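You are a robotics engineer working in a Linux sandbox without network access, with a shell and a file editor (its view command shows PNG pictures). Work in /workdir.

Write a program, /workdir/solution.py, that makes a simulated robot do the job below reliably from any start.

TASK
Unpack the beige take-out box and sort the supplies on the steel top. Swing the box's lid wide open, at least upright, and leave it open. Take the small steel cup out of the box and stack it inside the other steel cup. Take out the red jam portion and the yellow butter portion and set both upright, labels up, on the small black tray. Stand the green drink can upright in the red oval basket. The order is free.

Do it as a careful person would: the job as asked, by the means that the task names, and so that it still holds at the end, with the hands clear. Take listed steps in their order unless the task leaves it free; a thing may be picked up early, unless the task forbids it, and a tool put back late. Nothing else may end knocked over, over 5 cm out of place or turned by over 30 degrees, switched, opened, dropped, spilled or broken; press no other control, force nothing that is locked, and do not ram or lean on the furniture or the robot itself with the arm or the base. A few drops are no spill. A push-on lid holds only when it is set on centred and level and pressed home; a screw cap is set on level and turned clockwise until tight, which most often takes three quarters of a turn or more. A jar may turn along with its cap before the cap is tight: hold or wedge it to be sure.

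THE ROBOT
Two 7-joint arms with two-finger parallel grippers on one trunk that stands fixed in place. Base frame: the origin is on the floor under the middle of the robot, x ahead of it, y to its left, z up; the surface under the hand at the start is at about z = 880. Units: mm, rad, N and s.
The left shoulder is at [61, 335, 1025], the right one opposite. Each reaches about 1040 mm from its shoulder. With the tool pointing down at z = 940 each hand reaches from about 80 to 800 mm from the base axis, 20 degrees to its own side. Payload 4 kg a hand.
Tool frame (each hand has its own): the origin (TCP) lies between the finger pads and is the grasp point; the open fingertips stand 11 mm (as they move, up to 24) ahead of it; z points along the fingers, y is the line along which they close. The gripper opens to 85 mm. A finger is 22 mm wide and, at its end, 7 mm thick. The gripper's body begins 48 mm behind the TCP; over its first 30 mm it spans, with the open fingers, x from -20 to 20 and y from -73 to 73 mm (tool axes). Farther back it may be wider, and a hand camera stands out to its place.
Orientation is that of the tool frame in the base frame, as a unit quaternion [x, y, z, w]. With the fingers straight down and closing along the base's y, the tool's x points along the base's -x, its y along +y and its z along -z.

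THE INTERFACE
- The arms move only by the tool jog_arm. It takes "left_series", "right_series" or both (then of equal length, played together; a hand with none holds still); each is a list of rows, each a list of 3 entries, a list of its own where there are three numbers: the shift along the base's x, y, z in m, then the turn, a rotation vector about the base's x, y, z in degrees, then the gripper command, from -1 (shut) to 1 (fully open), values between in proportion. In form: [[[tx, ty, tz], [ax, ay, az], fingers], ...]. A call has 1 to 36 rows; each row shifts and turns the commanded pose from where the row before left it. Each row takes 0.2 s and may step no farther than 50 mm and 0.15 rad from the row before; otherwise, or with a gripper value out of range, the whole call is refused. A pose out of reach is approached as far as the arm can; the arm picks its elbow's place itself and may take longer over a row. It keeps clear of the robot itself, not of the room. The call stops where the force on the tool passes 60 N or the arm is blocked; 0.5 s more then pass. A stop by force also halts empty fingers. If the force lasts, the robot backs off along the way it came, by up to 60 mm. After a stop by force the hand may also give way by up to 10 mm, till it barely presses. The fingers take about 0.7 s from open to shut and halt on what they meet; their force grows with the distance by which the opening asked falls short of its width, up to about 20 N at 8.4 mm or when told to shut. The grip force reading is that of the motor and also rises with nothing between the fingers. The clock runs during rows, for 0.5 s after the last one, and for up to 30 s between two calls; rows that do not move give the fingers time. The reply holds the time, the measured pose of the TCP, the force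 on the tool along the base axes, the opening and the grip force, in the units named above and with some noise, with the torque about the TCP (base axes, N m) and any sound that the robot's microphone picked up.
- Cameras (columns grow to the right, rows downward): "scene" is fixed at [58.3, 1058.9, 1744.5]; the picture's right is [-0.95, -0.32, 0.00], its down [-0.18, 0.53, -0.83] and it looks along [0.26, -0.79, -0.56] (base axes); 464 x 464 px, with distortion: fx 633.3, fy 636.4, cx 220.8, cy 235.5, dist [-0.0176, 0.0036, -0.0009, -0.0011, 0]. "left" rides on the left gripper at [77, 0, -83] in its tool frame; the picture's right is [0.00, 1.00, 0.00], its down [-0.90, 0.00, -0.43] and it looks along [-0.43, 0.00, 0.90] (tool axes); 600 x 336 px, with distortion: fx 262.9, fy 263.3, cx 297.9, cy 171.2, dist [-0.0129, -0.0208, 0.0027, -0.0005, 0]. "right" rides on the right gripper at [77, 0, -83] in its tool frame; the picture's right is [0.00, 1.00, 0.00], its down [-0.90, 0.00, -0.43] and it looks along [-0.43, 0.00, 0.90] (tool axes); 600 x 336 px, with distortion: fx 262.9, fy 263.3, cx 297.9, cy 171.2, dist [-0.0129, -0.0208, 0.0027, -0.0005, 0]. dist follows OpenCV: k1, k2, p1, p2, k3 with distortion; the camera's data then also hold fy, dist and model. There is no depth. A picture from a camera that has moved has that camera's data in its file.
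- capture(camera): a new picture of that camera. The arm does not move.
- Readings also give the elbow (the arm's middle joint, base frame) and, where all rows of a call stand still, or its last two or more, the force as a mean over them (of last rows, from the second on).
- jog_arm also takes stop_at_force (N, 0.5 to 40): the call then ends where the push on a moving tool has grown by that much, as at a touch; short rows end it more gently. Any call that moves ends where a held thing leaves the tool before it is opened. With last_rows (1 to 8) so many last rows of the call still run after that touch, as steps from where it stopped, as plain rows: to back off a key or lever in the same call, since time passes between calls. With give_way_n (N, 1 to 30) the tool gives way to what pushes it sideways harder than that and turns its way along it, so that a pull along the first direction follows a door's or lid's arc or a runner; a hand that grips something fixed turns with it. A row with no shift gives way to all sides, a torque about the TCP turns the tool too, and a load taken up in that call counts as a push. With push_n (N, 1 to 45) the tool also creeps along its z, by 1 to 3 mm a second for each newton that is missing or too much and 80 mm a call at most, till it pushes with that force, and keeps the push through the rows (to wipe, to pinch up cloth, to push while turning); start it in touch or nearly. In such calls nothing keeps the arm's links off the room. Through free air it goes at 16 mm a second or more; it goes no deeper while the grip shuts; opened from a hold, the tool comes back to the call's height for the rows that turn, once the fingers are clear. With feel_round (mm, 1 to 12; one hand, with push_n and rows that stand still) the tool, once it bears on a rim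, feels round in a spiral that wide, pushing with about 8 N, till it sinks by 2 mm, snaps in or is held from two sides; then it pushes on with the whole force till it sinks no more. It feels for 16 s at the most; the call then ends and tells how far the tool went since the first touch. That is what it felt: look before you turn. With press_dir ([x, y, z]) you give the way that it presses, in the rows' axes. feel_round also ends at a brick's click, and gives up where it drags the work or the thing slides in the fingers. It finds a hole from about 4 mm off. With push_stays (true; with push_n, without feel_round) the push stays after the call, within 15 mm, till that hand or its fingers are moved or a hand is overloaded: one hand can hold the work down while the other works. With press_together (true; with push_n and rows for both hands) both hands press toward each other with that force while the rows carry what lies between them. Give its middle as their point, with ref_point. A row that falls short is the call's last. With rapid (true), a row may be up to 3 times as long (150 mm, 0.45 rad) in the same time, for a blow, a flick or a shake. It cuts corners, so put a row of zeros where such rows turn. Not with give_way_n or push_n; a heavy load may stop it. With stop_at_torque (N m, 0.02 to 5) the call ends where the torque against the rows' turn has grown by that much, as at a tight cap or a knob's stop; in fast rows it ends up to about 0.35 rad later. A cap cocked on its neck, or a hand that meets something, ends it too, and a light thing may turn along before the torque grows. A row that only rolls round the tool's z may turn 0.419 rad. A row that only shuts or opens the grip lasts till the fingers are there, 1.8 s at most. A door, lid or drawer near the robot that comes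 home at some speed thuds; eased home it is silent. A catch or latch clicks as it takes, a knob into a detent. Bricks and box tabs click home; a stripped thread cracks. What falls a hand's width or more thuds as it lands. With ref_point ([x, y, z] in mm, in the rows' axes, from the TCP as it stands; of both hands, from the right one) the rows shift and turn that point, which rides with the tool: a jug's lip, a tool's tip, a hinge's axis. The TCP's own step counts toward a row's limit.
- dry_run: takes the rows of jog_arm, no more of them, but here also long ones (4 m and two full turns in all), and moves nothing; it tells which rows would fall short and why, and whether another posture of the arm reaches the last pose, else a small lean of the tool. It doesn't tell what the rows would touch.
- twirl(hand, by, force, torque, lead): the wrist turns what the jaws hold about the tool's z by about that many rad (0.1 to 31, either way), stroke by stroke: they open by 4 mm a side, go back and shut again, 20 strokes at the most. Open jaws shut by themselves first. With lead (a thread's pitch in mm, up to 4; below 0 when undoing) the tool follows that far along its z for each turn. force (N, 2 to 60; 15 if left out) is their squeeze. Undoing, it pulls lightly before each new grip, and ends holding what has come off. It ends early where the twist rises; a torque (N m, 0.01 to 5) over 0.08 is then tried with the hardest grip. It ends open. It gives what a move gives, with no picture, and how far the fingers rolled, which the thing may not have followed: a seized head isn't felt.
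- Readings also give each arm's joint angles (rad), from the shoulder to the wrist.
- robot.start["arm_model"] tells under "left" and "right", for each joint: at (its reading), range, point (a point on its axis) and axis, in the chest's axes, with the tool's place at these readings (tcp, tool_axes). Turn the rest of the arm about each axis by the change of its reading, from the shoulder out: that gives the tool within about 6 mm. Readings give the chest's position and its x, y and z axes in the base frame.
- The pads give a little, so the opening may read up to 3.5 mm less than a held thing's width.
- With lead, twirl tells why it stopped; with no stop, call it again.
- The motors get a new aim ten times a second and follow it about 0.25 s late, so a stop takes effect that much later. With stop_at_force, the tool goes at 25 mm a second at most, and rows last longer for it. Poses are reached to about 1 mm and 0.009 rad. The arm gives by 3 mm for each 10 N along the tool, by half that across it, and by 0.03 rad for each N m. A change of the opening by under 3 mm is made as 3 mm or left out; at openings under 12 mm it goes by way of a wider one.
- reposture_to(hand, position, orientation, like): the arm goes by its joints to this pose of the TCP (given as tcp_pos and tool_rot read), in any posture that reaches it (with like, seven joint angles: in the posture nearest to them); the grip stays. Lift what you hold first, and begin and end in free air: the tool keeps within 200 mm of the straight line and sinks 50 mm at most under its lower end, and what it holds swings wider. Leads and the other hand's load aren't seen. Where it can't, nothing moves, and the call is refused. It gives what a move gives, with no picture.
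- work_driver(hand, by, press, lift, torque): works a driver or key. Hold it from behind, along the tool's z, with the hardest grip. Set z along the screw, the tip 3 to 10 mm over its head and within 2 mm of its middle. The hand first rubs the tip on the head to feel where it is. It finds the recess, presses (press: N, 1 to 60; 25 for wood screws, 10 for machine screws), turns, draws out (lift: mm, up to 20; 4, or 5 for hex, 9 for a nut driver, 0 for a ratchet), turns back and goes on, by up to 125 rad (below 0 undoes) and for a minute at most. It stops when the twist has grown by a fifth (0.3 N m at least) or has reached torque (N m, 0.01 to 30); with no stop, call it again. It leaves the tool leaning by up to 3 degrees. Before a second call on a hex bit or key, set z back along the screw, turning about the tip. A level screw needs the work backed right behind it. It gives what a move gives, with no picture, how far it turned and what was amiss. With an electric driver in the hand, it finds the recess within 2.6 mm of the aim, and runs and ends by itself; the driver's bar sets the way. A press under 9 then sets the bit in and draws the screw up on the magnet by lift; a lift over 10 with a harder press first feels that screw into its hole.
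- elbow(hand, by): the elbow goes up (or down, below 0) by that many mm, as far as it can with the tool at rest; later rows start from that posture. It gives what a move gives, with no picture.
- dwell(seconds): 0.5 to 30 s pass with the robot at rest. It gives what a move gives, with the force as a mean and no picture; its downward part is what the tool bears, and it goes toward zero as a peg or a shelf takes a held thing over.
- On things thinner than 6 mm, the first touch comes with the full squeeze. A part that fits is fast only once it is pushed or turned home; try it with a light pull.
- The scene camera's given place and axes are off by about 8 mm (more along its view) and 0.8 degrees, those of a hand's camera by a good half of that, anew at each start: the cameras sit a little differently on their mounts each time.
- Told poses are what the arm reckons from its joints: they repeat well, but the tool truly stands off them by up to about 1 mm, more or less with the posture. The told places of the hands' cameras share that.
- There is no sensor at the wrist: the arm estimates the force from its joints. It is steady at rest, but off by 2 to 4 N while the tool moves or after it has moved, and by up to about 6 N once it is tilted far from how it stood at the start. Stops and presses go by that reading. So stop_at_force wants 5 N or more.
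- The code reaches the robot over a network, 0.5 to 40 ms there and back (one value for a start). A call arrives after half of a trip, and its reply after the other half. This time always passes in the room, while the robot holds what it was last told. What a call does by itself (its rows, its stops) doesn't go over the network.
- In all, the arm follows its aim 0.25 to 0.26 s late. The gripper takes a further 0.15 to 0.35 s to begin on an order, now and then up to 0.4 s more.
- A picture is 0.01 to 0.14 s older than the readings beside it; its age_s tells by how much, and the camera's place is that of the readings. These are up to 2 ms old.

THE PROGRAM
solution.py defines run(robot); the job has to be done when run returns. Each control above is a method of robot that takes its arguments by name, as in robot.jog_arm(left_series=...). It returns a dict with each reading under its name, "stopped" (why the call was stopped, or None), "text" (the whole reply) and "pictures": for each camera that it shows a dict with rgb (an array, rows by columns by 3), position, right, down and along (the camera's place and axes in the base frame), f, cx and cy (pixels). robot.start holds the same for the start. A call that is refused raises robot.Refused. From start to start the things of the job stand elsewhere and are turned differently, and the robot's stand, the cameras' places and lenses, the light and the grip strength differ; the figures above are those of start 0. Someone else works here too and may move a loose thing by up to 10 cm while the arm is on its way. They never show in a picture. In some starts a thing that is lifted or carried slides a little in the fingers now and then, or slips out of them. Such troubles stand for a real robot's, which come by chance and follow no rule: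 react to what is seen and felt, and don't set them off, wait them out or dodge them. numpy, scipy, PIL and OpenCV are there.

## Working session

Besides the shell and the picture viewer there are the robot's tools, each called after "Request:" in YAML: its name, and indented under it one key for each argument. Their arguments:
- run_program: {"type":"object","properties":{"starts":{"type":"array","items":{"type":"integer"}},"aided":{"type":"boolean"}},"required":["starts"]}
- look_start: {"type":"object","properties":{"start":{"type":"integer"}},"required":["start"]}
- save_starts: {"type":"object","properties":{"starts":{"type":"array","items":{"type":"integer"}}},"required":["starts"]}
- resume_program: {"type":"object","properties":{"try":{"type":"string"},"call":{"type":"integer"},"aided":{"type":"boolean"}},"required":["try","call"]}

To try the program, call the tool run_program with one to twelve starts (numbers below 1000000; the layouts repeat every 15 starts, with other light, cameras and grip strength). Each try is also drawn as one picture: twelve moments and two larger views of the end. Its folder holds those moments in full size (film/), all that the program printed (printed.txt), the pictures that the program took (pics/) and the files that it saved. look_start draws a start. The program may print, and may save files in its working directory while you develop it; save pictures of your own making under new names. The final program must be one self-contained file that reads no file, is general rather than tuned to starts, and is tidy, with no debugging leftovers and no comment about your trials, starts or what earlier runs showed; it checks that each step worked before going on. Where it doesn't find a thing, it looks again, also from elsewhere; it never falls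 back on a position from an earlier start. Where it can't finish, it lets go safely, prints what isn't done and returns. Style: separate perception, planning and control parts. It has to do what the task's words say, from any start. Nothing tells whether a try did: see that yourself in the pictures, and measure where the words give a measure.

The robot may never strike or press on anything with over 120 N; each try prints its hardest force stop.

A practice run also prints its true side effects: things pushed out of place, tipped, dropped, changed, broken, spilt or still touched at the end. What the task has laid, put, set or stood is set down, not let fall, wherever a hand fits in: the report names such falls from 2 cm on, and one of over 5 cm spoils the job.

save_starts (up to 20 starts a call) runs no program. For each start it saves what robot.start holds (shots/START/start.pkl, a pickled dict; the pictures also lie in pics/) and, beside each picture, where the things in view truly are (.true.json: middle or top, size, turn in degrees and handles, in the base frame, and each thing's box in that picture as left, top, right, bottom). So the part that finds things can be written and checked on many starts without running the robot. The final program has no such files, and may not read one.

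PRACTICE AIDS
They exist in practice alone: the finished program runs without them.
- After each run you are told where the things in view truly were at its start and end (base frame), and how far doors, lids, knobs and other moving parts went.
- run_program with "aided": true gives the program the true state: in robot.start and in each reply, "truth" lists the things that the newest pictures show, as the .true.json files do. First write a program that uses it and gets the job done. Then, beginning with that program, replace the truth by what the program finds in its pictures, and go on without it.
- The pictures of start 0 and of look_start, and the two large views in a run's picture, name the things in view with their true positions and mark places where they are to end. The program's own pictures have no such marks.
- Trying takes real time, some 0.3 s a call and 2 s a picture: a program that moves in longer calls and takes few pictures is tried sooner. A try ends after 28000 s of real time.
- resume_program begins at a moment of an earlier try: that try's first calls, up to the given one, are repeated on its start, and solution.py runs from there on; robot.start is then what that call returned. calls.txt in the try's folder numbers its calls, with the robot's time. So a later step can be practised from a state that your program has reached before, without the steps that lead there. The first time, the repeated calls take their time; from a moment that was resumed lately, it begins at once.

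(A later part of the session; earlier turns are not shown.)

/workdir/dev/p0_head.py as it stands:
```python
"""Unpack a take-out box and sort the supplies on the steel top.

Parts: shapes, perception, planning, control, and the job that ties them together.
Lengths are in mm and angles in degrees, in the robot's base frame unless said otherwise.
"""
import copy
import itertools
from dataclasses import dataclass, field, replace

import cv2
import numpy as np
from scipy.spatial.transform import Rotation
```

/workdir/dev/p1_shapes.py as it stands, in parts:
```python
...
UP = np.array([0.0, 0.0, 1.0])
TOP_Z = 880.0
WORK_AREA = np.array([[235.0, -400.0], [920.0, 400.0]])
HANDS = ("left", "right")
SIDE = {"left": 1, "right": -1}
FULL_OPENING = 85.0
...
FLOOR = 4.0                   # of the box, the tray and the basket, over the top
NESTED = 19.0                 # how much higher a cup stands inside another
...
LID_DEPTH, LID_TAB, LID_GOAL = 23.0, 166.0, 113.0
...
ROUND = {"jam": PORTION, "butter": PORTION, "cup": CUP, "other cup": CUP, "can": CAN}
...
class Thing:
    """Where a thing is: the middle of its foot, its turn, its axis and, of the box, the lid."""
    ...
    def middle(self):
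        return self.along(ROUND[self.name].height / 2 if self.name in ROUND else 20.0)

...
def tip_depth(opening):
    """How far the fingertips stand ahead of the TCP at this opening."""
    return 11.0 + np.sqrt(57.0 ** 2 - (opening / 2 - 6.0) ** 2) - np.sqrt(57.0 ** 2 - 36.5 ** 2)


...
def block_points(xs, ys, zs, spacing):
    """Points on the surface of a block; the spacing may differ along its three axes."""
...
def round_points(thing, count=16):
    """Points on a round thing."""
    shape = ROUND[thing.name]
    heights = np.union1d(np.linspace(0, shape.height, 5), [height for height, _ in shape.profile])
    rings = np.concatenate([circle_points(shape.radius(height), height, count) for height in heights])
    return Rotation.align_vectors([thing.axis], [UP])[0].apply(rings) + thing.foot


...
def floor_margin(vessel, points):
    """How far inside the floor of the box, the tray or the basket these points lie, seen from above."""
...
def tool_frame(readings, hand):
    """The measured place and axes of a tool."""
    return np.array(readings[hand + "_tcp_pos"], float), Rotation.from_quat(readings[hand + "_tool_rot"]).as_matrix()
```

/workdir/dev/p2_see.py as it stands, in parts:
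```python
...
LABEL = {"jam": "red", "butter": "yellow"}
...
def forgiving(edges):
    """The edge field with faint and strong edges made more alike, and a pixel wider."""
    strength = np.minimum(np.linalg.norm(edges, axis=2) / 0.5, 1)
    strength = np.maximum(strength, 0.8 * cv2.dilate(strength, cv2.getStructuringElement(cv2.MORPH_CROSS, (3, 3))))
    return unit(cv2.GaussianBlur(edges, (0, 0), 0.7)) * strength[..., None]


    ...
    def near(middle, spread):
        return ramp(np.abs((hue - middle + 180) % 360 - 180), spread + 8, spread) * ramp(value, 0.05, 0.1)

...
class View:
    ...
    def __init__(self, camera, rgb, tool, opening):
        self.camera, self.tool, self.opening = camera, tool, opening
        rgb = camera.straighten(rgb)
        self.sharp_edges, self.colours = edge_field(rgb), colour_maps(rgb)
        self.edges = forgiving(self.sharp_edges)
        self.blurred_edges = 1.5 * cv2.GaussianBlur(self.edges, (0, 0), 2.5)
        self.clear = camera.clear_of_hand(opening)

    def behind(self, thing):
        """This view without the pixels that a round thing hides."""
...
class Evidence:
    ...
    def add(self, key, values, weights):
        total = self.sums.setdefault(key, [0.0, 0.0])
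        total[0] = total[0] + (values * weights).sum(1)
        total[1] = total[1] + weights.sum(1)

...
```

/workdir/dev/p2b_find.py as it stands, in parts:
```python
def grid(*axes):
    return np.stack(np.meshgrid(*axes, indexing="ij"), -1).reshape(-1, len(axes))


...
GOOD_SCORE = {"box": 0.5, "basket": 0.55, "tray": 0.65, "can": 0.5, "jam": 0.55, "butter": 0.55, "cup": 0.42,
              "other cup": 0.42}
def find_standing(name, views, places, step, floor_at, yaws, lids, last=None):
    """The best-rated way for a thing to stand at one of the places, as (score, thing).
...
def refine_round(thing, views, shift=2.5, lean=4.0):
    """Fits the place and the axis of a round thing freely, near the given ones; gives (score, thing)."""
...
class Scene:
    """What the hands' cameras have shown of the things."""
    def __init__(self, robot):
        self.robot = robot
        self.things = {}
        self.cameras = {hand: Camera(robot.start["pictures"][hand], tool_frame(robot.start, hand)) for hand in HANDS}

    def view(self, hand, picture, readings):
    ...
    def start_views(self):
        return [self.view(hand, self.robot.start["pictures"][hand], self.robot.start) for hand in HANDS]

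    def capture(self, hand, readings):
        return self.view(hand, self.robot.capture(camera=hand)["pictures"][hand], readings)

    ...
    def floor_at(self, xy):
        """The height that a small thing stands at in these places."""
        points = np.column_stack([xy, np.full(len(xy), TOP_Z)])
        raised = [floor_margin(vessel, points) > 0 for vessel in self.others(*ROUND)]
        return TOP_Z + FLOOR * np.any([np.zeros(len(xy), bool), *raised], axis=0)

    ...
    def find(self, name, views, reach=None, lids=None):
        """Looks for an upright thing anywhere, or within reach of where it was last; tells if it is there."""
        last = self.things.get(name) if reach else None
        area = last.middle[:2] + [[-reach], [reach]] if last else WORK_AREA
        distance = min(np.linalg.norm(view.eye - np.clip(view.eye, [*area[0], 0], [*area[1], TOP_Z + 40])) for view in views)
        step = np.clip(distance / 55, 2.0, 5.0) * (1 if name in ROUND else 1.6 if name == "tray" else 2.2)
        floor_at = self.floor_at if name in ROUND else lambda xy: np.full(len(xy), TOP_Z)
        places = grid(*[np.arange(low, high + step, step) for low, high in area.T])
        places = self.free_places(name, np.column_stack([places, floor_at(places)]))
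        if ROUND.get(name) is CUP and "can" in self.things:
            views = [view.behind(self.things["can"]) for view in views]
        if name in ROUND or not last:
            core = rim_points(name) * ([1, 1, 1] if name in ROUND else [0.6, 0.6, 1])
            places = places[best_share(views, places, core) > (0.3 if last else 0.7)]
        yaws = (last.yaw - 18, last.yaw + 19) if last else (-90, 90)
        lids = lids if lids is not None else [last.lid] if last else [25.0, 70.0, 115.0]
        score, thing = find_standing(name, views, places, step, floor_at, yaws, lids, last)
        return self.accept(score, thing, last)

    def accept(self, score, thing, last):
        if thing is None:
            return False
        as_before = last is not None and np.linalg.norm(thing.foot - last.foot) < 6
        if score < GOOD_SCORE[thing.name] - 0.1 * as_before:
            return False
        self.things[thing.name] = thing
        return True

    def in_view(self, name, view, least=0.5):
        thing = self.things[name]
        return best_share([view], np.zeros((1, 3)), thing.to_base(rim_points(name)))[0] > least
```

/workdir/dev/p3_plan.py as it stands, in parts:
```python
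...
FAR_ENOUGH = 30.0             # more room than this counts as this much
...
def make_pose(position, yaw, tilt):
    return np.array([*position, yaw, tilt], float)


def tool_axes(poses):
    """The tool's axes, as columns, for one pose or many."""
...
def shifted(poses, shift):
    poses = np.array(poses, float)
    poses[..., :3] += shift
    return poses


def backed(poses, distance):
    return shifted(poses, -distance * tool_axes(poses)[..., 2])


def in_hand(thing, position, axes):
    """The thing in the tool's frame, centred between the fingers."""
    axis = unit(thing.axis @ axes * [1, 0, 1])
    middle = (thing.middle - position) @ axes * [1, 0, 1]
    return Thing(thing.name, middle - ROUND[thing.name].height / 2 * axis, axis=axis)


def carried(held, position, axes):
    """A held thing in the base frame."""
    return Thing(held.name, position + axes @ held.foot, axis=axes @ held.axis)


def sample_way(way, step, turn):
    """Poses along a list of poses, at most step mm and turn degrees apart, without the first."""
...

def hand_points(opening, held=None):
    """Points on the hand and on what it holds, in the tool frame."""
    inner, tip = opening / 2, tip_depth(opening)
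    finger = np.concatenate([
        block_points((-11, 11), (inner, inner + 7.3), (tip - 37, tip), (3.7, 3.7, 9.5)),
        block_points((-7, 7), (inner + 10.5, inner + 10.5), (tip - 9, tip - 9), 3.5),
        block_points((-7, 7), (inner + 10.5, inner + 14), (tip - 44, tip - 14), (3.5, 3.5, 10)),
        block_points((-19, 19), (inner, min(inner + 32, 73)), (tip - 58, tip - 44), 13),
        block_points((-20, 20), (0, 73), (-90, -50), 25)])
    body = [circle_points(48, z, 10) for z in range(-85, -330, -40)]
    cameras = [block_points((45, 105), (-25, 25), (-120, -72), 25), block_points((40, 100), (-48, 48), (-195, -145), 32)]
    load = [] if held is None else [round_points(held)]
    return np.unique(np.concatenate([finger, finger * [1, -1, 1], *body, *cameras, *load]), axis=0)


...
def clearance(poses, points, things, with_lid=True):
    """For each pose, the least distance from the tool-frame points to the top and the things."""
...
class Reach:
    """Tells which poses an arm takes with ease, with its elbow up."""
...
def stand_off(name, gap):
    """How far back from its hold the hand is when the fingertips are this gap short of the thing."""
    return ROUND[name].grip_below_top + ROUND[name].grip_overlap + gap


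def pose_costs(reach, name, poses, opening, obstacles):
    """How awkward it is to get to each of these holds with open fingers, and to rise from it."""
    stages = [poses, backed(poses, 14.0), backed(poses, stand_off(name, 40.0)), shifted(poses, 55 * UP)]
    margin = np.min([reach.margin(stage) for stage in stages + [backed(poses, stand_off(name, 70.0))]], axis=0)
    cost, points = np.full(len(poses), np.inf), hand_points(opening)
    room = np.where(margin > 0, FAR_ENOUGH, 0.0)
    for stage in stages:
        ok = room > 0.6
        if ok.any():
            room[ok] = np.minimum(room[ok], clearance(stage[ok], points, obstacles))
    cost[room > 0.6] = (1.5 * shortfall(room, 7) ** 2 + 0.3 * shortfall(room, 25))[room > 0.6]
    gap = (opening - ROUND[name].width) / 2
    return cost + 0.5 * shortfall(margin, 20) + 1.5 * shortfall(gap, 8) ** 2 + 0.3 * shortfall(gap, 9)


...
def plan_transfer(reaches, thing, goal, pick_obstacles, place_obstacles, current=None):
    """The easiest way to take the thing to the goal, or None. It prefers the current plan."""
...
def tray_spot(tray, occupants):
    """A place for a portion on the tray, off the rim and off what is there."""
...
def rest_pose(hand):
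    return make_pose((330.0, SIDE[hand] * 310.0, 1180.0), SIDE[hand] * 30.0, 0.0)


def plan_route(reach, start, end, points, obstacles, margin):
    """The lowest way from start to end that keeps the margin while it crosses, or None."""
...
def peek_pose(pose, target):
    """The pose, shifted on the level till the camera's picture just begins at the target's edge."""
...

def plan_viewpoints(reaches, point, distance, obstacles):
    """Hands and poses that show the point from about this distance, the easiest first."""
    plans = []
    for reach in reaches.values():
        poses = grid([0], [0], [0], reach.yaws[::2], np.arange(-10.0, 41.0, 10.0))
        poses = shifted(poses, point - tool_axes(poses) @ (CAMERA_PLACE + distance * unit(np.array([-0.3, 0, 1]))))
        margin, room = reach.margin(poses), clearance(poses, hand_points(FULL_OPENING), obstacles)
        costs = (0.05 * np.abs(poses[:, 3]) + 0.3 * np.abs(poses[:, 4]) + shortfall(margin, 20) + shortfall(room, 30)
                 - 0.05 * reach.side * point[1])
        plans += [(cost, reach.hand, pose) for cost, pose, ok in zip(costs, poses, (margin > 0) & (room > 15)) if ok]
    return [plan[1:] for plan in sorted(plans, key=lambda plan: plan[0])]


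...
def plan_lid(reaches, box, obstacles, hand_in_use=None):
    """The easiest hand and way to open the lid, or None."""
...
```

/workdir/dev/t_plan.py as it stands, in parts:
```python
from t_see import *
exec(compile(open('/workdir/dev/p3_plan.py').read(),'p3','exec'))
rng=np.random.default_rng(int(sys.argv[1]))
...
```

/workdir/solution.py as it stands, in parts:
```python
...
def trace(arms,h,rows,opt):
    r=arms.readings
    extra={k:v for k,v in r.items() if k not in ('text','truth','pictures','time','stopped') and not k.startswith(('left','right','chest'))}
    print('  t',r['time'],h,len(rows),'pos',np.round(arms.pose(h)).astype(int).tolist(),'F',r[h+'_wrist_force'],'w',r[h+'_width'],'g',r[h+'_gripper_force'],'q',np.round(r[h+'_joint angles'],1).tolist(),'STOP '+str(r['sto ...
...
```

```bash
cd /workdir/dev && python3 - <<'E'
s=open('p3_plan.py').read()
s=s.replace('''def hand_points(opening, held=None):
    """Points on the hand and on what it holds, in the tool frame."""
    inner, tip = opening / 2, tip_depth(opening)
    finger = np.concatenate([
        block_points((-11, 11), (inner, inner + 7.3), (tip - 37, tip), (3.7, 3.7, 9.5)),
''','''def hand_points(opening, held=None, closing_to=None):
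    """Points on the hand, on what it holds and on the way its fingers close, in the tool frame."""
    inner, tip = opening / 2, tip_depth(opening)
    finger = np.concatenate([
        block_points((-11, 11), ((closing_to or opening) / 2, inner + 7.3), (tip - 37, tip), (3.2, 3.2, 9.5)),
''')
s=s.replace("cost, points = np.full(len(poses), np.inf), hand_points(opening)","cost, points = np.full(len(poses), np.inf), hand_points(opening, closing_to=ROUND[name].width)")
open('p3_plan.py','w').write(s)
E
cat > p4_ctrl.py <<'E'
# ======================================================================================
# Control
# ======================================================================================

MAX_ROWS = 36


class Arms:
    """Moves the hands and keeps the newest readings."""

    def __init__(self, robot):
        self.robot = robot
        self.readings = robot.start
        self.opening = {hand: FULL_OPENING for hand in HANDS}
        self.yaw = {hand: 0.0 for hand in HANDS}

    def frame(self, hand):
        return tool_frame(self.readings, hand)

    def pose(self, hand):
        position, axes = self.frame(hand)
        yaw = np.degrees(np.arctan2(-axes[0, 1], axes[1, 1]))
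        yaw = self.yaw[hand] + (yaw - self.yaw[hand] + 180) % 360 - 180
        return make_pose(position, yaw, np.degrees(np.arctan2(-axes[2, 0], -axes[2, 2])))

    def is_at(self, hand, pose, within):
        off = self.pose(hand) - pose
        return np.linalg.norm(off[:3]) < within and np.abs(off[3:]).max() < within

    def width(self, hand):
        return self.readings[hand + "_width"]

    def rows(self, hand, poses):
        position, axes = self.frame(hand)
        rows = []
        for pose, next_axes in zip(poses, tool_axes(poses)):
            turn = Rotation.from_matrix(next_axes @ axes.T).as_rotvec(degrees=True)
            rows.append([((pose[:3] - position) / 1000).tolist(), turn.tolist(), self.finger_command(hand)])
            position, axes = pose[:3], next_axes
        return rows

    def finger_command(self, hand):
        return float(np.clip(2 * self.opening[hand] / FULL_OPENING - 1, -1, 1))

    def send(self, hand, rows, **options):
        self.readings = self.robot.jog_arm(**{hand + "_series": rows}, **options)
        return self.readings["stopped"]

    def move(self, hand, way, step=40.0, turn=7.0, **options):
        """Follows the poses; gives the reason where the arm stopped early, else None."""
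        poses = sample_way([self.pose(hand), *way], step, turn)
        for first in range(0, len(poses), MAX_ROWS):
            passed = np.vstack([self.pose(hand), poses[first:first + MAX_ROWS]])
            stopped = self.send(hand, self.rows(hand, passed[1:]), **options)
            self.yaw[hand] = passed[self.nearest(hand, passed) if stopped else -1, 3]
            if stopped:
                return stopped
        return None

    def nearest(self, hand, poses):
        position, axes = self.frame(hand)
        return (np.linalg.norm(poses[:, :3] - position, axis=1) - 50 * tool_axes(poses)[:, :, 1] @ axes[:, 1]).argmin()

    def set_fingers(self, hand, opening):
        if opening != self.opening[hand]:
            self.opening[hand] = opening
            self.send(hand, [[[0, 0, 0], [0, 0, 0], self.finger_command(hand)]])
        return self.width(hand)

    def settle(self):
        self.readings = self.robot.dwell(seconds=0.5)
        return self.readings


E
cat > p5_job.py <<'E'
# ======================================================================================
# The job
# ======================================================================================

STEPS = {"can": "the can does not stand in the basket",
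         "lid": "the lid is not wide open",
         "butter": "the butter does not stand on the tray",
         "jam": "the jam does not stand on the tray",
         "cup": "the cup is not stacked in the other cup"}
DESTINATION = {"can": "basket", "butter": "tray", "jam": "tray", "cup": "other cup"}
CONTENTS = ("butter", "jam", "cup")
SURVEY_POSES = ((530, 140, 1160, 0, 10), (430, 120, 1180, 20, -10), (560, 230, 1110, 30, 20), (480, 0, 1130, 0, 20),
                (400, 220, 1100, 80, 0), (640, 100, 1110, 0, 20))    # of the left hand; the right one's are mirrored
MOVED_AT_MOST = 120.0
OPEN_ENOUGH = 100.0
AWKWARD = 60.0


class Trouble(Exception):
    """A step went wrong; the job makes the hand safe and tries again."""


class Job:
    def __init__(self, robot):
        self.arms, self.scene = Arms(robot), Scene(robot)
        self.things = self.scene.things
        self.reaches = {hand: Reach(robot.start, hand) for hand in HANDS}
        self.hand = None
        self.held = None
        self.done = set()

    # ---- moving and looking --------------------------------------------------------------

    def use(self, hand):
        """Makes this the working hand and takes the other one out of its way."""
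        for other in HANDS:
            if other != hand and not self.arms.is_at(other, rest_pose(other), 15):
                self.hand = other
                self.travel(rest_pose(other))
        self.hand = hand

    def travel(self, pose, margin=20.0):
        """Takes the working hand, and what it holds, to the pose."""
        hand, reach = self.hand, self.reaches[self.hand]
        points = hand_points(self.arms.width(hand), self.held)
        obstacles = self.scene.others(self.held.name) if self.held else self.scene.others()
        start = self.arms.pose(hand)
        if np.abs(pose - start).max() < 60:
            margin = min(margin, *(clearance([start, pose], points, obstacles) - 1))
        way = [pose]
        if margin < 3 or clearance(sample_way([start, pose], 5.0, 4.0), points, obstacles).min() < margin \
                or reach.margin(sample_way([start, pose], 30.0, 10.0)).min() < -6:
            way = plan_route(reach, start, pose, points, obstacles, max(margin, 8.0))
        if way is None:
            reach.refused.append(pose)
            raise Trouble("there is no free way for the hand")
        self.follow(way, step=22.0 if self.held else 35.0, turn=5.0 if self.held else 7.0)
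        if not self.arms.is_at(hand, pose, 5):
            reach.refused.append(pose)
            raise Trouble("the arm fell short of its aim")

    def follow(self, way, **options):
        stopped = self.arms.move(self.hand, way, **options)
        self.check_hold()
        if stopped:
            raise Trouble(stopped)

    def feel_way(self, pose, step, force):
        """Goes slowly to the pose; tells whether the hand met something first."""
        stopped = self.arms.move(self.hand, [pose], step=step, stop_at_force=force)
        self.check_hold()
        return stopped is not None

    def look(self):
        readings = self.arms.settle()
        self.check_hold()
        return self.scene.capture(self.hand, readings)

    def look_at(self, point, distance, choice=0):
        plans = plan_viewpoints(self.reaches, point, distance, self.scene.others(), self.hand)
        if not plans:
            raise Trouble("no hand gets to a place to look from")
        hand, pose = plans[min(choice, len(plans) - 1)]
        self.use(hand)
        self.arms.set_fingers(hand, FULL_OPENING)
        self.travel(pose)
        return self.look()

    def survey(self, names, views=()):
        """Looks over the top from more and more places, till these things are found."""
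        views, missing = list(views), list(names)
        for first in range(0, len(SURVEY_POSES), 2):
            for hand in HANDS:
                self.use(hand)
                self.arms.set_fingers(hand, FULL_OPENING)
                for pose in SURVEY_POSES[first:first + 2]:
                    self.travel(np.array(pose, float) * [1, SIDE[hand], 1, SIDE[hand], 1])
                    views.append(self.look())
            missing = [name for name in missing if not self.scene.find(name, views)]
            if not missing:
                break
        return not missing

    def locate(self, name):
        """Finds a thing afresh: about its last place, from several sides, then anywhere."""
        if name in self.things or name in CONTENTS:
            point, views = self.things.get(name, self.things.get("box")).middle, []
            for distance, choice in ((240.0, 0), (300.0, 12)):
                views.append(self.look_at(point, distance, choice))
                if self.scene.find(name, views, 170.0):
                    return
        self.things.pop(name, None)
        if not self.survey([name]):
            raise Trouble(f"the {name} is nowhere to be seen")

    def follow_up(self, view, name, *neighbours):
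        """Finds the thing near its last place and tells how far it has moved, or None if it isn't there."""
        before = self.things[name]
        for other in neighbours:
            if other != name and other in self.things and self.scene.in_view(other, view, 0.3 if other == "box" else 0.6):
                self.scene.find(other, [view], 30.0)
        if not self.scene.find(name, [view], MOVED_AT_MOST):
            return None
        return np.linalg.norm(self.things[name].foot - before.foot)

    # ---- the lid -------------------------------------------------------------------------

    def open_lid(self):
        if "box" not in self.things:
            self.locate("box")
        hand, close = None, False
        for _ in range(8):
            plan = plan_lid(self.reaches, self.things["box"], self.scene.others(), hand)
            if plan is None:
                raise Trouble("no hand gets at the lid")
            hand, way = plan
            self.use(hand)
            self.arms.set_fingers(hand, 0.0 if close else FULL_OPENING)
            self.travel(way[0] if close else shifted(way[0], [-10, 0, 40]), 15.0)
            moved = self.follow_up(self.look(), "box")
            if moved is None:
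                self.locate("box")
            if close and moved is not None and moved < 6:
                break
            close = moved is not None and moved < 10
        else:
            raise Trouble("the box does not stay in its place")
        self.follow(way[1:], step=12.0)
        self.things["box"].lid = LID_GOAL
        self.check_lid()

    def check_lid(self):
        """Looks into the open box, and notes what is in it."""
        box = self.things["box"]
        for distance, choice in ((260.0, 0), (300.0, 8)):
            view = self.look_at(box.middle, distance, choice)
            if self.scene.find("box", [view], 60.0, lids=np.arange(10.0, 126.0, 10.0)):
                break
        else:
            self.locate("box")
        if self.things["box"].lid < OPEN_ENOUGH:
            raise Trouble(STEPS["lid"])
        for name in CONTENTS:
            if name not in self.things:
                self.scene.find(name, [view], 130.0)

    # ---- taking a thing to its place -------------------------------------------------------

    def goal(self, name):
        """Where the thing's foot is to be, and what the hand has to keep off there."""
        destination = self.things[DESTINATION[name]]
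        if name == "cup":
            return destination.foot + NESTED * UP, self.scene.others(name, destination.name)
        if name == "can":
            return destination.foot + FLOOR * UP, self.scene.others(name)
        others = self.scene.others(name)
        return tray_spot(destination, [thing for thing in others if thing.name in ROUND]), others

    def transfer(self, name, cost_limit):
        for needed in (DESTINATION[name], name):
            if needed not in self.things or needed in self.scene.doubtful:
                self.locate(needed)
        plan = self.approach(name, cost_limit)
        self.take(name, plan)
        opening = self.deliver(name, plan.release[3])
        self.let_go(opening)
        self.check_placed(name, self.look())

    def approach(self, name, cost_limit):
        """Brings the open fingers ever nearer to the thing, and plans anew after every look."""
        gaps, stage, plan = (70.0, 32.0, 12.0), 0, None
        for _ in range(14):
            goal, around_goal = self.goal(name)
            last, plan = plan, plan_transfer(self.reaches, self.things[name], goal, self.scene.others(name), around_goal, plan)
            if plan is None or plan.cost > cost_limit:
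                raise Trouble(f"there is too little room round the {name}")
            if last and (plan.hand, plan.opening, *plan.grasp[3:]) != (last.hand, last.opening, *last.grasp[3:]):
                stage = min(stage, 1 if plan.hand == last.hand else 0)
            if stage == len(gaps):
                return plan
            self.use(plan.hand)
            if stage == 0:
                self.arms.set_fingers(plan.hand, FULL_OPENING)
            self.travel(backed(plan.grasp, stand_off(name, gaps[stage])), 20.0 if stage == 0 else 8.0)
            if stage > 0:
                self.arms.set_fingers(plan.hand, plan.opening)
            moved = self.follow_up(self.look(), name, "box", *CONTENTS)
            if moved is None:
                self.back_off()
                self.locate(name)
                stage = 0
            elif moved < (8.0, 4.0, 2.5)[stage]:
                stage += 1
            else:
                stage = min(stage, 1)
        raise Trouble(f"the {name} does not stay in its place")

    def take(self, name, plan):
        hand, thing = plan.hand, self.things[name]
        self.follow([backed(plan.grasp, stand_off(name, 8.0))])
        if self.feel_way(plan.grasp, 4.0, 7.0):
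            self.reaches[hand].refused.append(plan.grasp)
            raise Trouble(f"a finger met something beside the {name}")
        frame = self.arms.frame(hand)
        self.scene.doubtful.add(name)
        if not -5.5 < self.arms.set_fingers(hand, 0.0) - ROUND[name].width < 2.5:
            self.arms.set_fingers(hand, plan.opening)
            raise Trouble(f"the fingers did not close on the {name}")
        self.held = in_hand(thing, *frame)

    def check_hold(self):
        if self.held and self.arms.width(self.hand) < 0.6 * 2 * ROUND[self.held.name].profile[0][1]:
            name = self.held.name
            self.things[name], self.held = self.scene.dropped(carried(self.held, *self.arms.frame(self.hand))), None
            raise Trouble(f"the {name} slipped out of the fingers")

    def measure_hold(self, view):
        """Sees how the thing sits in the fingers now; gives the view without what it hides."""
        score, thing = refine_round(carried(self.held, *view.tool), [view], shift=4.0, lean=5.0)
        if score > GOOD_SCORE[thing.name]:
            self.held = in_hand(thing, *view.tool)
        return view.behind(carried(self.held, *view.tool))

    def plan_release(self, name, yaw):
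        goal, obstacles = self.goal(name)
        cost, release, opening = plan_release(self.reaches[self.hand], self.held, goal, obstacles, yaw)
        if not np.isfinite(cost):
            raise Trouble(f"there is no room to set the {name} down")
        return release, opening

    def peek(self, release, destination, rise):
        """Goes to where the camera sees the destination past the held thing."""
        points, obstacles = hand_points(self.arms.width(self.hand), self.held), self.scene.others(self.held.name)
        poses = [peek_pose(shifted(release, (rise + more) * UP), destination) for more in range(0, 60, 6)]
        poses = np.array(poses + [shifted(release, rise * UP)])
        ok = (clearance(poses, points, obstacles) > 10) & (self.reaches[self.hand].margin(poses) > 0)
        self.travel(poses[ok.argmax() if ok.any() else -1], 11.0)

    def deliver(self, name, yaw):
        """Carries the held thing over its goal and lowers it till it stands; gives the opening to let go with."""
        destination, over_goal, rise = DESTINATION[name], False, 32.0
        for _ in range(10):
            release, opening = self.plan_release(name, yaw)
            yaw = release[3]
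            if over_goal:
                self.travel(shifted(release, 28 * UP), 8.0)
            else:
                self.peek(release, self.things[destination], rise)
            moved = self.follow_up(self.measure_hold(self.look()), destination, *(LABEL.keys() & self.done - {name}))
            if moved is None and not over_goal:
                rise += 60
                if rise > 160:
                    self.scene.doubtful.add(destination)
                    raise Trouble(f"the {destination} is not where it was")
            elif over_goal and moved is not None and moved < 4:
                release, opening = self.plan_release(name, yaw)
                if self.set_down(release):
                    return opening
                over_goal = False
            else:
                over_goal, rise = moved is not None and moved < 8, 32.0
        raise Trouble(f"the {name} could not be set down")

    def set_down(self, release):
        """Lowers the held thing; tells whether it was borne at the height of its goal."""
        self.follow([shifted(release, 24 * UP)], step=10.0)
        for _ in range(2):
            touched = self.feel_way(shifted(release, -7 * UP), 2.0, 6.0)
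            height = self.arms.pose(self.hand)[2] - release[2]
            if height < 7:
                break
        if touched and height < 7:
            return True
        self.follow([shifted(release, 32 * UP)], step=10.0)
        return False

    def let_go(self, opening):
        name = self.held.name
        self.things[name], self.held = carried(self.held, *self.arms.frame(self.hand)), None
        self.arms.set_fingers(self.hand, opening)
        self.follow([backed(self.arms.pose(self.hand), stand_off(name, 60.0))], step=15.0)

    def check_placed(self, name, view):
        """Makes sure from the view that the thing stands upright in its destination."""
        self.scene.doubtful.add(name)
        if name == "cup":
            placed = self.scene.find_stack(view)
        else:
            destination = DESTINATION[name]
            placed = (self.scene.find(name, [view], 40.0) and self.scene.find(destination, [view.behind(self.things[name])], 40.0)
                      and floor_margin(self.things[destination], self.things[name].foot) > ROUND[name].profile[0][1])
        if not placed:
            self.scene.doubtful.update([name, DESTINATION[name]])
            raise Trouble(STEPS[name])

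    # ---- the whole ---------------------------------------------------------------------------

    def back_off(self):
        """Draws the working hand back from whatever it is near."""
        pose = self.arms.pose(self.hand)
        room = clearance(pose, hand_points(self.arms.width(self.hand)), self.scene.others())[0]
        if room < FAR_ENOUGH:
            self.arms.move(self.hand, [backed(pose, 60.0)], step=15.0)

    def put_back(self):
        """Sets the held thing down where it was taken, or else where it is."""
        name = self.held.name
        try:
            origin = self.things[name].foot
            cost, release, _ = plan_release(self.reaches[self.hand], self.held, origin, self.scene.others(name),
                                            self.arms.pose(self.hand)[3])
            if np.isfinite(cost):
                self.travel(shifted(release, 50 * UP), 11.0)
        except Trouble:
            if not self.held:
                return
        pose = self.arms.pose(self.hand)
        drop = round_points(carried(self.held, *self.arms.frame(self.hand)))[:, 2].min() - TOP_Z + 6
        self.feel_way(shifted(pose, -drop * UP), 3.0, 6.0)
        self.let_go(min(ROUND[name].width + 8, FULL_OPENING))

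    def make_safe(self):
        try:
            if self.held:
                self.put_back()
            elif self.hand:
                self.back_off()
        except Trouble as trouble:
            print(trouble)

    def attempt(self, action, *arguments):
        try:
            action(*arguments)
            return True
        except (Trouble, self.arms.robot.Refused) as trouble:
            print(trouble)
            self.make_safe()
            return False

    def do_step(self, step, cost_limit):
        if step == "lid":
            self.open_lid()
        else:
            self.transfer(step, cost_limit)

    def inspect(self, step):
        if step == "lid":
            self.check_lid()
        else:
            self.check_placed(step, self.look_at(self.things[step].middle, 230.0))

    def run(self):
        self.attempt(self.survey, ("box", "basket", "can", "tray", "other cup"), self.scene.start_views())
        for turn in range(7):
            for step in STEPS:
                if step in self.done or (step in CONTENTS and "lid" not in self.done):
                    continue
                for _ in range(3 if step == "can" and turn == 0 else 1):
                    if self.attempt(self.do_step, step, AWKWARD if turn == 0 and step in CONTENTS else np.inf):
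                        self.done.add(step)
                        break
            if len(self.done) == len(STEPS):
                self.done = {step for step in reversed(STEPS) if self.attempt(self.inspect, step)}
                if len(self.done) == len(STEPS):
                    break
        self.attempt(self.use, None)
        return [failure for step, failure in STEPS.items() if step not in self.done]


def run(robot):
    undone = Job(robot).run()
    print("Not done: " + "; ".join(undone) + "." if undone else "All done.")
E
python3 - <<'E'
s=open('/workdir/dev/p3_plan.py').read()
s=s.replace("def plan_viewpoints(reaches, point, distance, obstacles):","def plan_viewpoints(reaches, point, distance, obstacles, hand_in_use):").replace("- 0.05 * reach.side * point[1])","- 0.03 * reach.side * point[1] - 6 * (reach.hand == hand_in_use))")
open('/workdir/dev/p3_plan.py','w').write(s)
s=open('/workdir/dev/p2b_find.py').read()
s=s.replace('''        self.things = {}
        self.cameras''','''        self.things = {}
        self.doubtful = set()
        self.cameras''')
s=s.replace('''        area = last.middle[:2] + [[-reach], [reach]] if last else WORK_AREA
''','''        about = last or (self.things.get("box") if reach else None)
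        area = about.middle[:2] + [[-reach], [reach]] if about else WORK_AREA
''')
s=s.replace('''        self.things[thing.name] = thing
        return True
''','''        self.things[thing.name] = thing
        self.doubtful.discard(thing.name)
        return True

    def find_stack(self, view):
        """Tells whether the view shows one cup seated in the other."""
        places = grid(np.arange(-24.0, 25.0, 2.0), np.arange(-24.0, 25.0, 2.0), [0]) + self.things["other cup"].foot
        (single, _), (stacked, cup) = [find_standing("cup", [view], places, 2.0, lambda xy: np.full(len(xy), TOP_Z + rise), (), ())
                                       for rise in (0.0, NESTED)]
        if stacked < max(single, GOOD_SCORE["cup"]):
            return False
        self.things["other cup"] = Thing("other cup", cup.foot - NESTED * UP)
        return self.accept(stacked, cup, None)

    def dropped(self, thing):
        """A first guess of where a thing has landed."""
        xy = thing.middle[:2]
        return Thing(thing.name, np.array([*xy, self.floor_at(xy[None])[0]]))
''')
open('/workdir/dev/p2b_find.py','w').write(s)
s=open('/workdir/dev/p2_see.py').read()
s=s.replace("self.edges = forgiving(self.sharp_edges)","self.edges = 0.8 * forgiving(self.sharp_edges) + 0.25 * self.sharp_edges")
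open('/workdir/dev/p2_see.py','w').write(s)
E
cat > trace.py <<'E'


# ---------------- dev tracing (not part of the final program) ----------------
import json, builtins, time, traceback
LOG=[]; TRUTH={}; JOB=[]
def tr(*a):
    with open('trace.txt','a') as f: builtins.print(*a,file=f)
def print(*a):
    builtins.print(*a); tr('!!',*a)
def _wrap(cls,name,after=None,before=None):
    f=getattr(cls,name) if cls else globals()[name]
    def g(*a,**k):
        if before: before(*a,**k)
        r=f(*a,**k)
        if after: after(r,*a,**k)
        return r
    if cls: setattr(cls,name,g)
    else: globals()[name]=g
def _send(r,s,h,rows,**o):
    x=s.readings
    tr('  t',x['time'],h,len(rows),np.round(s.pose(h)).astype(int).tolist(),'F',x[h+'_wrist_force'],'w',x[h+'_width'],('STOP '+r[:70]) if r else '',[l for l in x['text'].split('\n') if 'sound' in l.lower()] or '')
_wrap(Arms,'send',_send)
N={'jam portion':'jam','butter portion':'butter','drink can':'can','bill tray':'tray','serving basket':'basket','take-out box':'box','take-out box lid':'lid'}
def _truth(truth):
    TRUTH.clear(); TRUTH['cups']=[t for t in truth if t['name']=='sauce cup']
    for t in truth:
        if t['name'] in N: TRUTH[N[t['name']]]=t
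def _capture(s,hand,readings):
    rep=s.robot.capture(camera=hand); _truth(rep.get('truth') or [])
    import inspect
    tag='/'.join([f.function for f in inspect.stack()[2:6] if f.function not in('g','attempt','run','do_step')][::-1])
    j=JOB[0]
    LOG.append(dict(tag=tag,cam=hand,truth=rep.get('truth') or [],held=[j.held.name,j.held.foot.tolist(),j.held.axis.tolist()] if j.held else None,
        things={n:[t.foot.tolist(),float(t.yaw),t.axis.tolist(),float(t.lid)] for n,t in s.things.items()},readings={k:v for k,v in readings.items() if k.startswith(hand)}))
    json.dump(LOG,open('log.json','w')); tr(' look',len(LOG),hand,tag)
    return s.view(hand,rep['pictures'][hand],readings)
Scene.capture=_capture
_wrap(Job,'__init__',lambda r,s,robot:JOB.append(s))
def _err(t):
    c=TRUTH.get(t.name)
    if 'cup' in t.name and TRUTH.get('cups'): c=min(TRUTH['cups'],key=lambda c:np.linalg.norm(t.middle-c['centre']))
    if not c: return ''
    e=t.middle-c['centre']
    return f"err {np.round(e if t.name in ROUND else e[:2],1).tolist()} tilt {c['tilt']}"+(f" lid {t.lid-TRUTH['lid']['now']:.1f}" if t.name=='box' and 'lid' in TRUTH else '')
def _acc(r,s,score,t,last):
    tr('    find',t and t.name,'ok' if r else 'NO',round(score,2),t and np.round(t.foot).tolist(),t and round(float(t.yaw)),t and round(float(t.lid)),t and _err(t))
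_wrap(Scene,'accept',_acc)
_wrap(None,'refine_round',lambda r,*a,**k:tr('    fit',r[1].name,round(r[0],2),np.round(r[1].foot).tolist(),'lean',round(r[1].lean),_err(r[1])))
_wrap(None,'plan_transfer',lambda r,*a,**k:tr('    plan',r and (r.hand,r.opening,np.round(r.grasp).tolist(),np.round(r.release).tolist(),round(r.cost))))
_wrap(Job,'do_step',before=lambda s,step,c:tr('STEP',step,round(time.process_time())))
_wrap(Job,'inspect',before=lambda s,step:tr('INSPECT',step,round(time.process_time())))
_run=run
def run(robot):
    try: _run(robot)
    except Exception: print(traceback.format_exc()[-900:])
E
cat > mk.sh <<'E'
#!/bin/sh
cd /workdir/dev
cat p0_head.py p1_shapes.py p2_see.py p2b_find.py p3_plan.py p4_ctrl.py p5_job.py > ../final.py
if [ "$1" = final ]; then cp ../final.py ../solution.py; else cat ../final.py trace.py $1 > ../solution.py; fi
python3 -c "import ast;ast.parse(open('../solution.py').read())"
E
chmod +x mk.sh; ./mk.sh; wc ../solution.py
```

```text
 1560  8597 75332 ../solution.py
```

Request:
run_program:
  starts: [20,21]
  aided: true

```text
start 20: the program ran to its end; ended at 223 s after 149 calls; force stops 0; side effects: none; picture: runs/005_start20/film.png
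truly, at the start (base frame, mm): take-out box lid middle [722.0, -50.0, 969.0], turned to 24.7 degrees (shut 0.0, open 125.0); sauce cup middle [708.0, -50.0, 902.0], turned 90.0 degrees; sauce cup prep top [679.0, 191.0, 884.0], turned -137.0 degrees; jam portion middle [708.0, -116.0, 898.0], turned 90.0 degrees; bill tray middle [397.0, 18.0, 887.0], turned 41.0 degrees; butter portion middle [708.0, 16.0, 898.0], turned 90.0 degrees; drink can middle [696.0, -216.0, 941.0], turned 128.0 degrees; serving basket middle [495.0, -179.0, 902.0], turned 3.0 degrees; retarder thermostat middle [253.0, -250.0, 845.0], turned to 90.0 degrees (shut 0.0, open 180.0); lemon half middle [380.0, 393.0, 904.0], turned 90.0 degrees; lemon half middle [440.0, 393.0, 904.0], turned 90.0 degrees; side plate middle [410.0, 410.0, 892.0], turned 90.0 degrees; lemon half middle [410.0, 445.0, 904.0], turned 90.0 degrees; sauce cup middle [679.0, 191.0, 898.0], turned -137.0 degrees
truly, at the end (base frame, mm): take-out box lid middle [831.0, -50.0, 982.0], turned to 113.7 degrees (shut 0.0, open 125.0); sauce cup middle [680.0, 191.0, 918.0], turned 90.0 degrees; sauce cup prep top [680.0, 191.0, 884.0], turned -138.0 degrees; jam portion middle [374.0, -2.0, 898.0], turned 90.0 degrees; bill tray middle [397.0, 18.0, 887.0], turned 41.0 degrees; butter portion middle [420.0, 34.0, 898.0], turned 91.0 degrees; drink can middle [495.0, -180.0, 945.0], turned 128.0 degrees; serving basket middle [495.0, -179.0, 902.0], turned 3.0 degrees; side plate middle [410.0, 410.0, 892.0], turned 90.0 degrees; retarder thermostat middle [253.0, -250.0, 845.0], turned to 90.0 degrees (shut 0.0, open 180.0)
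truly, parts that move: take-out box lid turns from 0 (shut) to 125 (open) degrees: 24.7 at the start, 24.7 to 113.7 on the way, 113.7 at the end; retarder thermostat turns from 0 (shut) to 180 (open) degrees: 90 at the start, 90 to 90 on the way, 90 at the end; top dough drawer slides from 0 (shut) to 380 (open) mm: -0 at the start, -0 to -0 on the way, -0 at the end; fourth dough drawer slides from 0 (shut) to 380 (open) mm: -0 at the start, -0 to -0 on the way, -0 at the end; middle dough drawer slides from 0 (shut) to 380 (open) mm: -0 at the start, -0 to -0 on the way, -0 at the end
All done.

start 21: the program ran to its end; ended at 218 s after 149 calls; force stops 0; side effects: none; picture: runs/005_start21/film.png
truly, at the start (base frame, mm): take-out box lid middle [766.0, 0.0, 969.0], turned to 24.7 degrees (shut 0.0, open 125.0); sauce cup middle [752.0, 0.0, 902.0], turned 90.0 degrees; sauce cup prep top [655.0, 247.0, 884.0], turned 168.0 degrees; jam portion middle [752.0, -66.0, 898.0], turned 90.0 degrees; bill tray middle [541.0, 84.0, 887.0], turned 47.0 degrees; butter portion middle [752.0, 66.0, 898.0], turned 90.0 degrees; drink can middle [745.0, -250.0, 941.0], turned -110.0 degrees; serving basket middle [534.0, -196.0, 902.0], turned 170.0 degrees; retarder thermostat middle [303.0, -200.0, 845.0], turned to 90.0 degrees (shut 0.0, open 180.0); lemon half middle [430.0, 443.0, 904.0], turned 90.0 degrees; lemon half middle [490.0, 443.0, 904.0], turned 90.0 degrees; side plate middle [460.0, 460.0, 892.0], turned 90.0 degrees; sauce cup middle [655.0, 247.0, 898.0], turned 168.0 degrees; lemon half middle [460.0, 495.0, 904.0], turned 90.0 degrees
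truly, at the end (base frame, mm): take-out box lid middle [877.0, 0.0, 980.0], turned to 115.3 degrees (shut 0.0, open 125.0); sauce cup middle [656.0, 248.0, 919.0], turned 100.0 degrees; sauce cup prep top [656.0, 248.0, 884.0], turned 168.0 degrees; jam portion middle [521.0, 62.0, 898.0], turned 89.0 degrees; bill tray middle [541.0, 84.0, 887.0], turned 47.0 degrees; butter portion middle [561.0, 105.0, 898.0], turned 91.0 degrees; drink can middle [534.0, -197.0, 945.0], turned -110.0 degrees; serving basket middle [534.0, -196.0, 902.0], turned 170.0 degrees; lemon half middle [430.0, 443.0, 904.0], turned 90.0 degrees; lemon half middle [490.0, 443.0, 904.0], turned 90.0 degrees; side plate middle [460.0, 460.0, 892.0], turned 90.0 degrees; retarder thermostat middle [303.0, -200.0, 845.0], turned to 90.0 degrees (shut 0.0, open 180.0); lemon half middle [460.0, 495.0, 904.0], turned 90.0 degrees; sauce cup middle [656.0, 248.0, 898.0], turned 168.0 degrees
truly, parts that move: take-out box lid turns from 0 (shut) to 125 (open) degrees: 24.7 at the start, 24.7 to 115.3 on the way, 115.3 at the end; retarder thermostat turns from 0 (shut) to 180 (open) degrees: 90 at the start, 90 to 90 on the way, 90 at the end; top dough drawer slides from 0 (shut) to 380 (open) mm: -0 at the start, -0 to -0 on the way, -0 at the end; fourth dough drawer slides from 0 (shut) to 380 (open) mm: -0 at the start, -0 to -0 on the way, -0 at the end; middle dough drawer slides from 0 (shut) to 380 (open) mm: -0 at the start, -0 to -0 on the way, -0 at the end; lemon press lever turns from 0 (shut) to 80 (open) degrees: -0 at the start, -0 to -0 on the way, -0 at the end
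All done.
```

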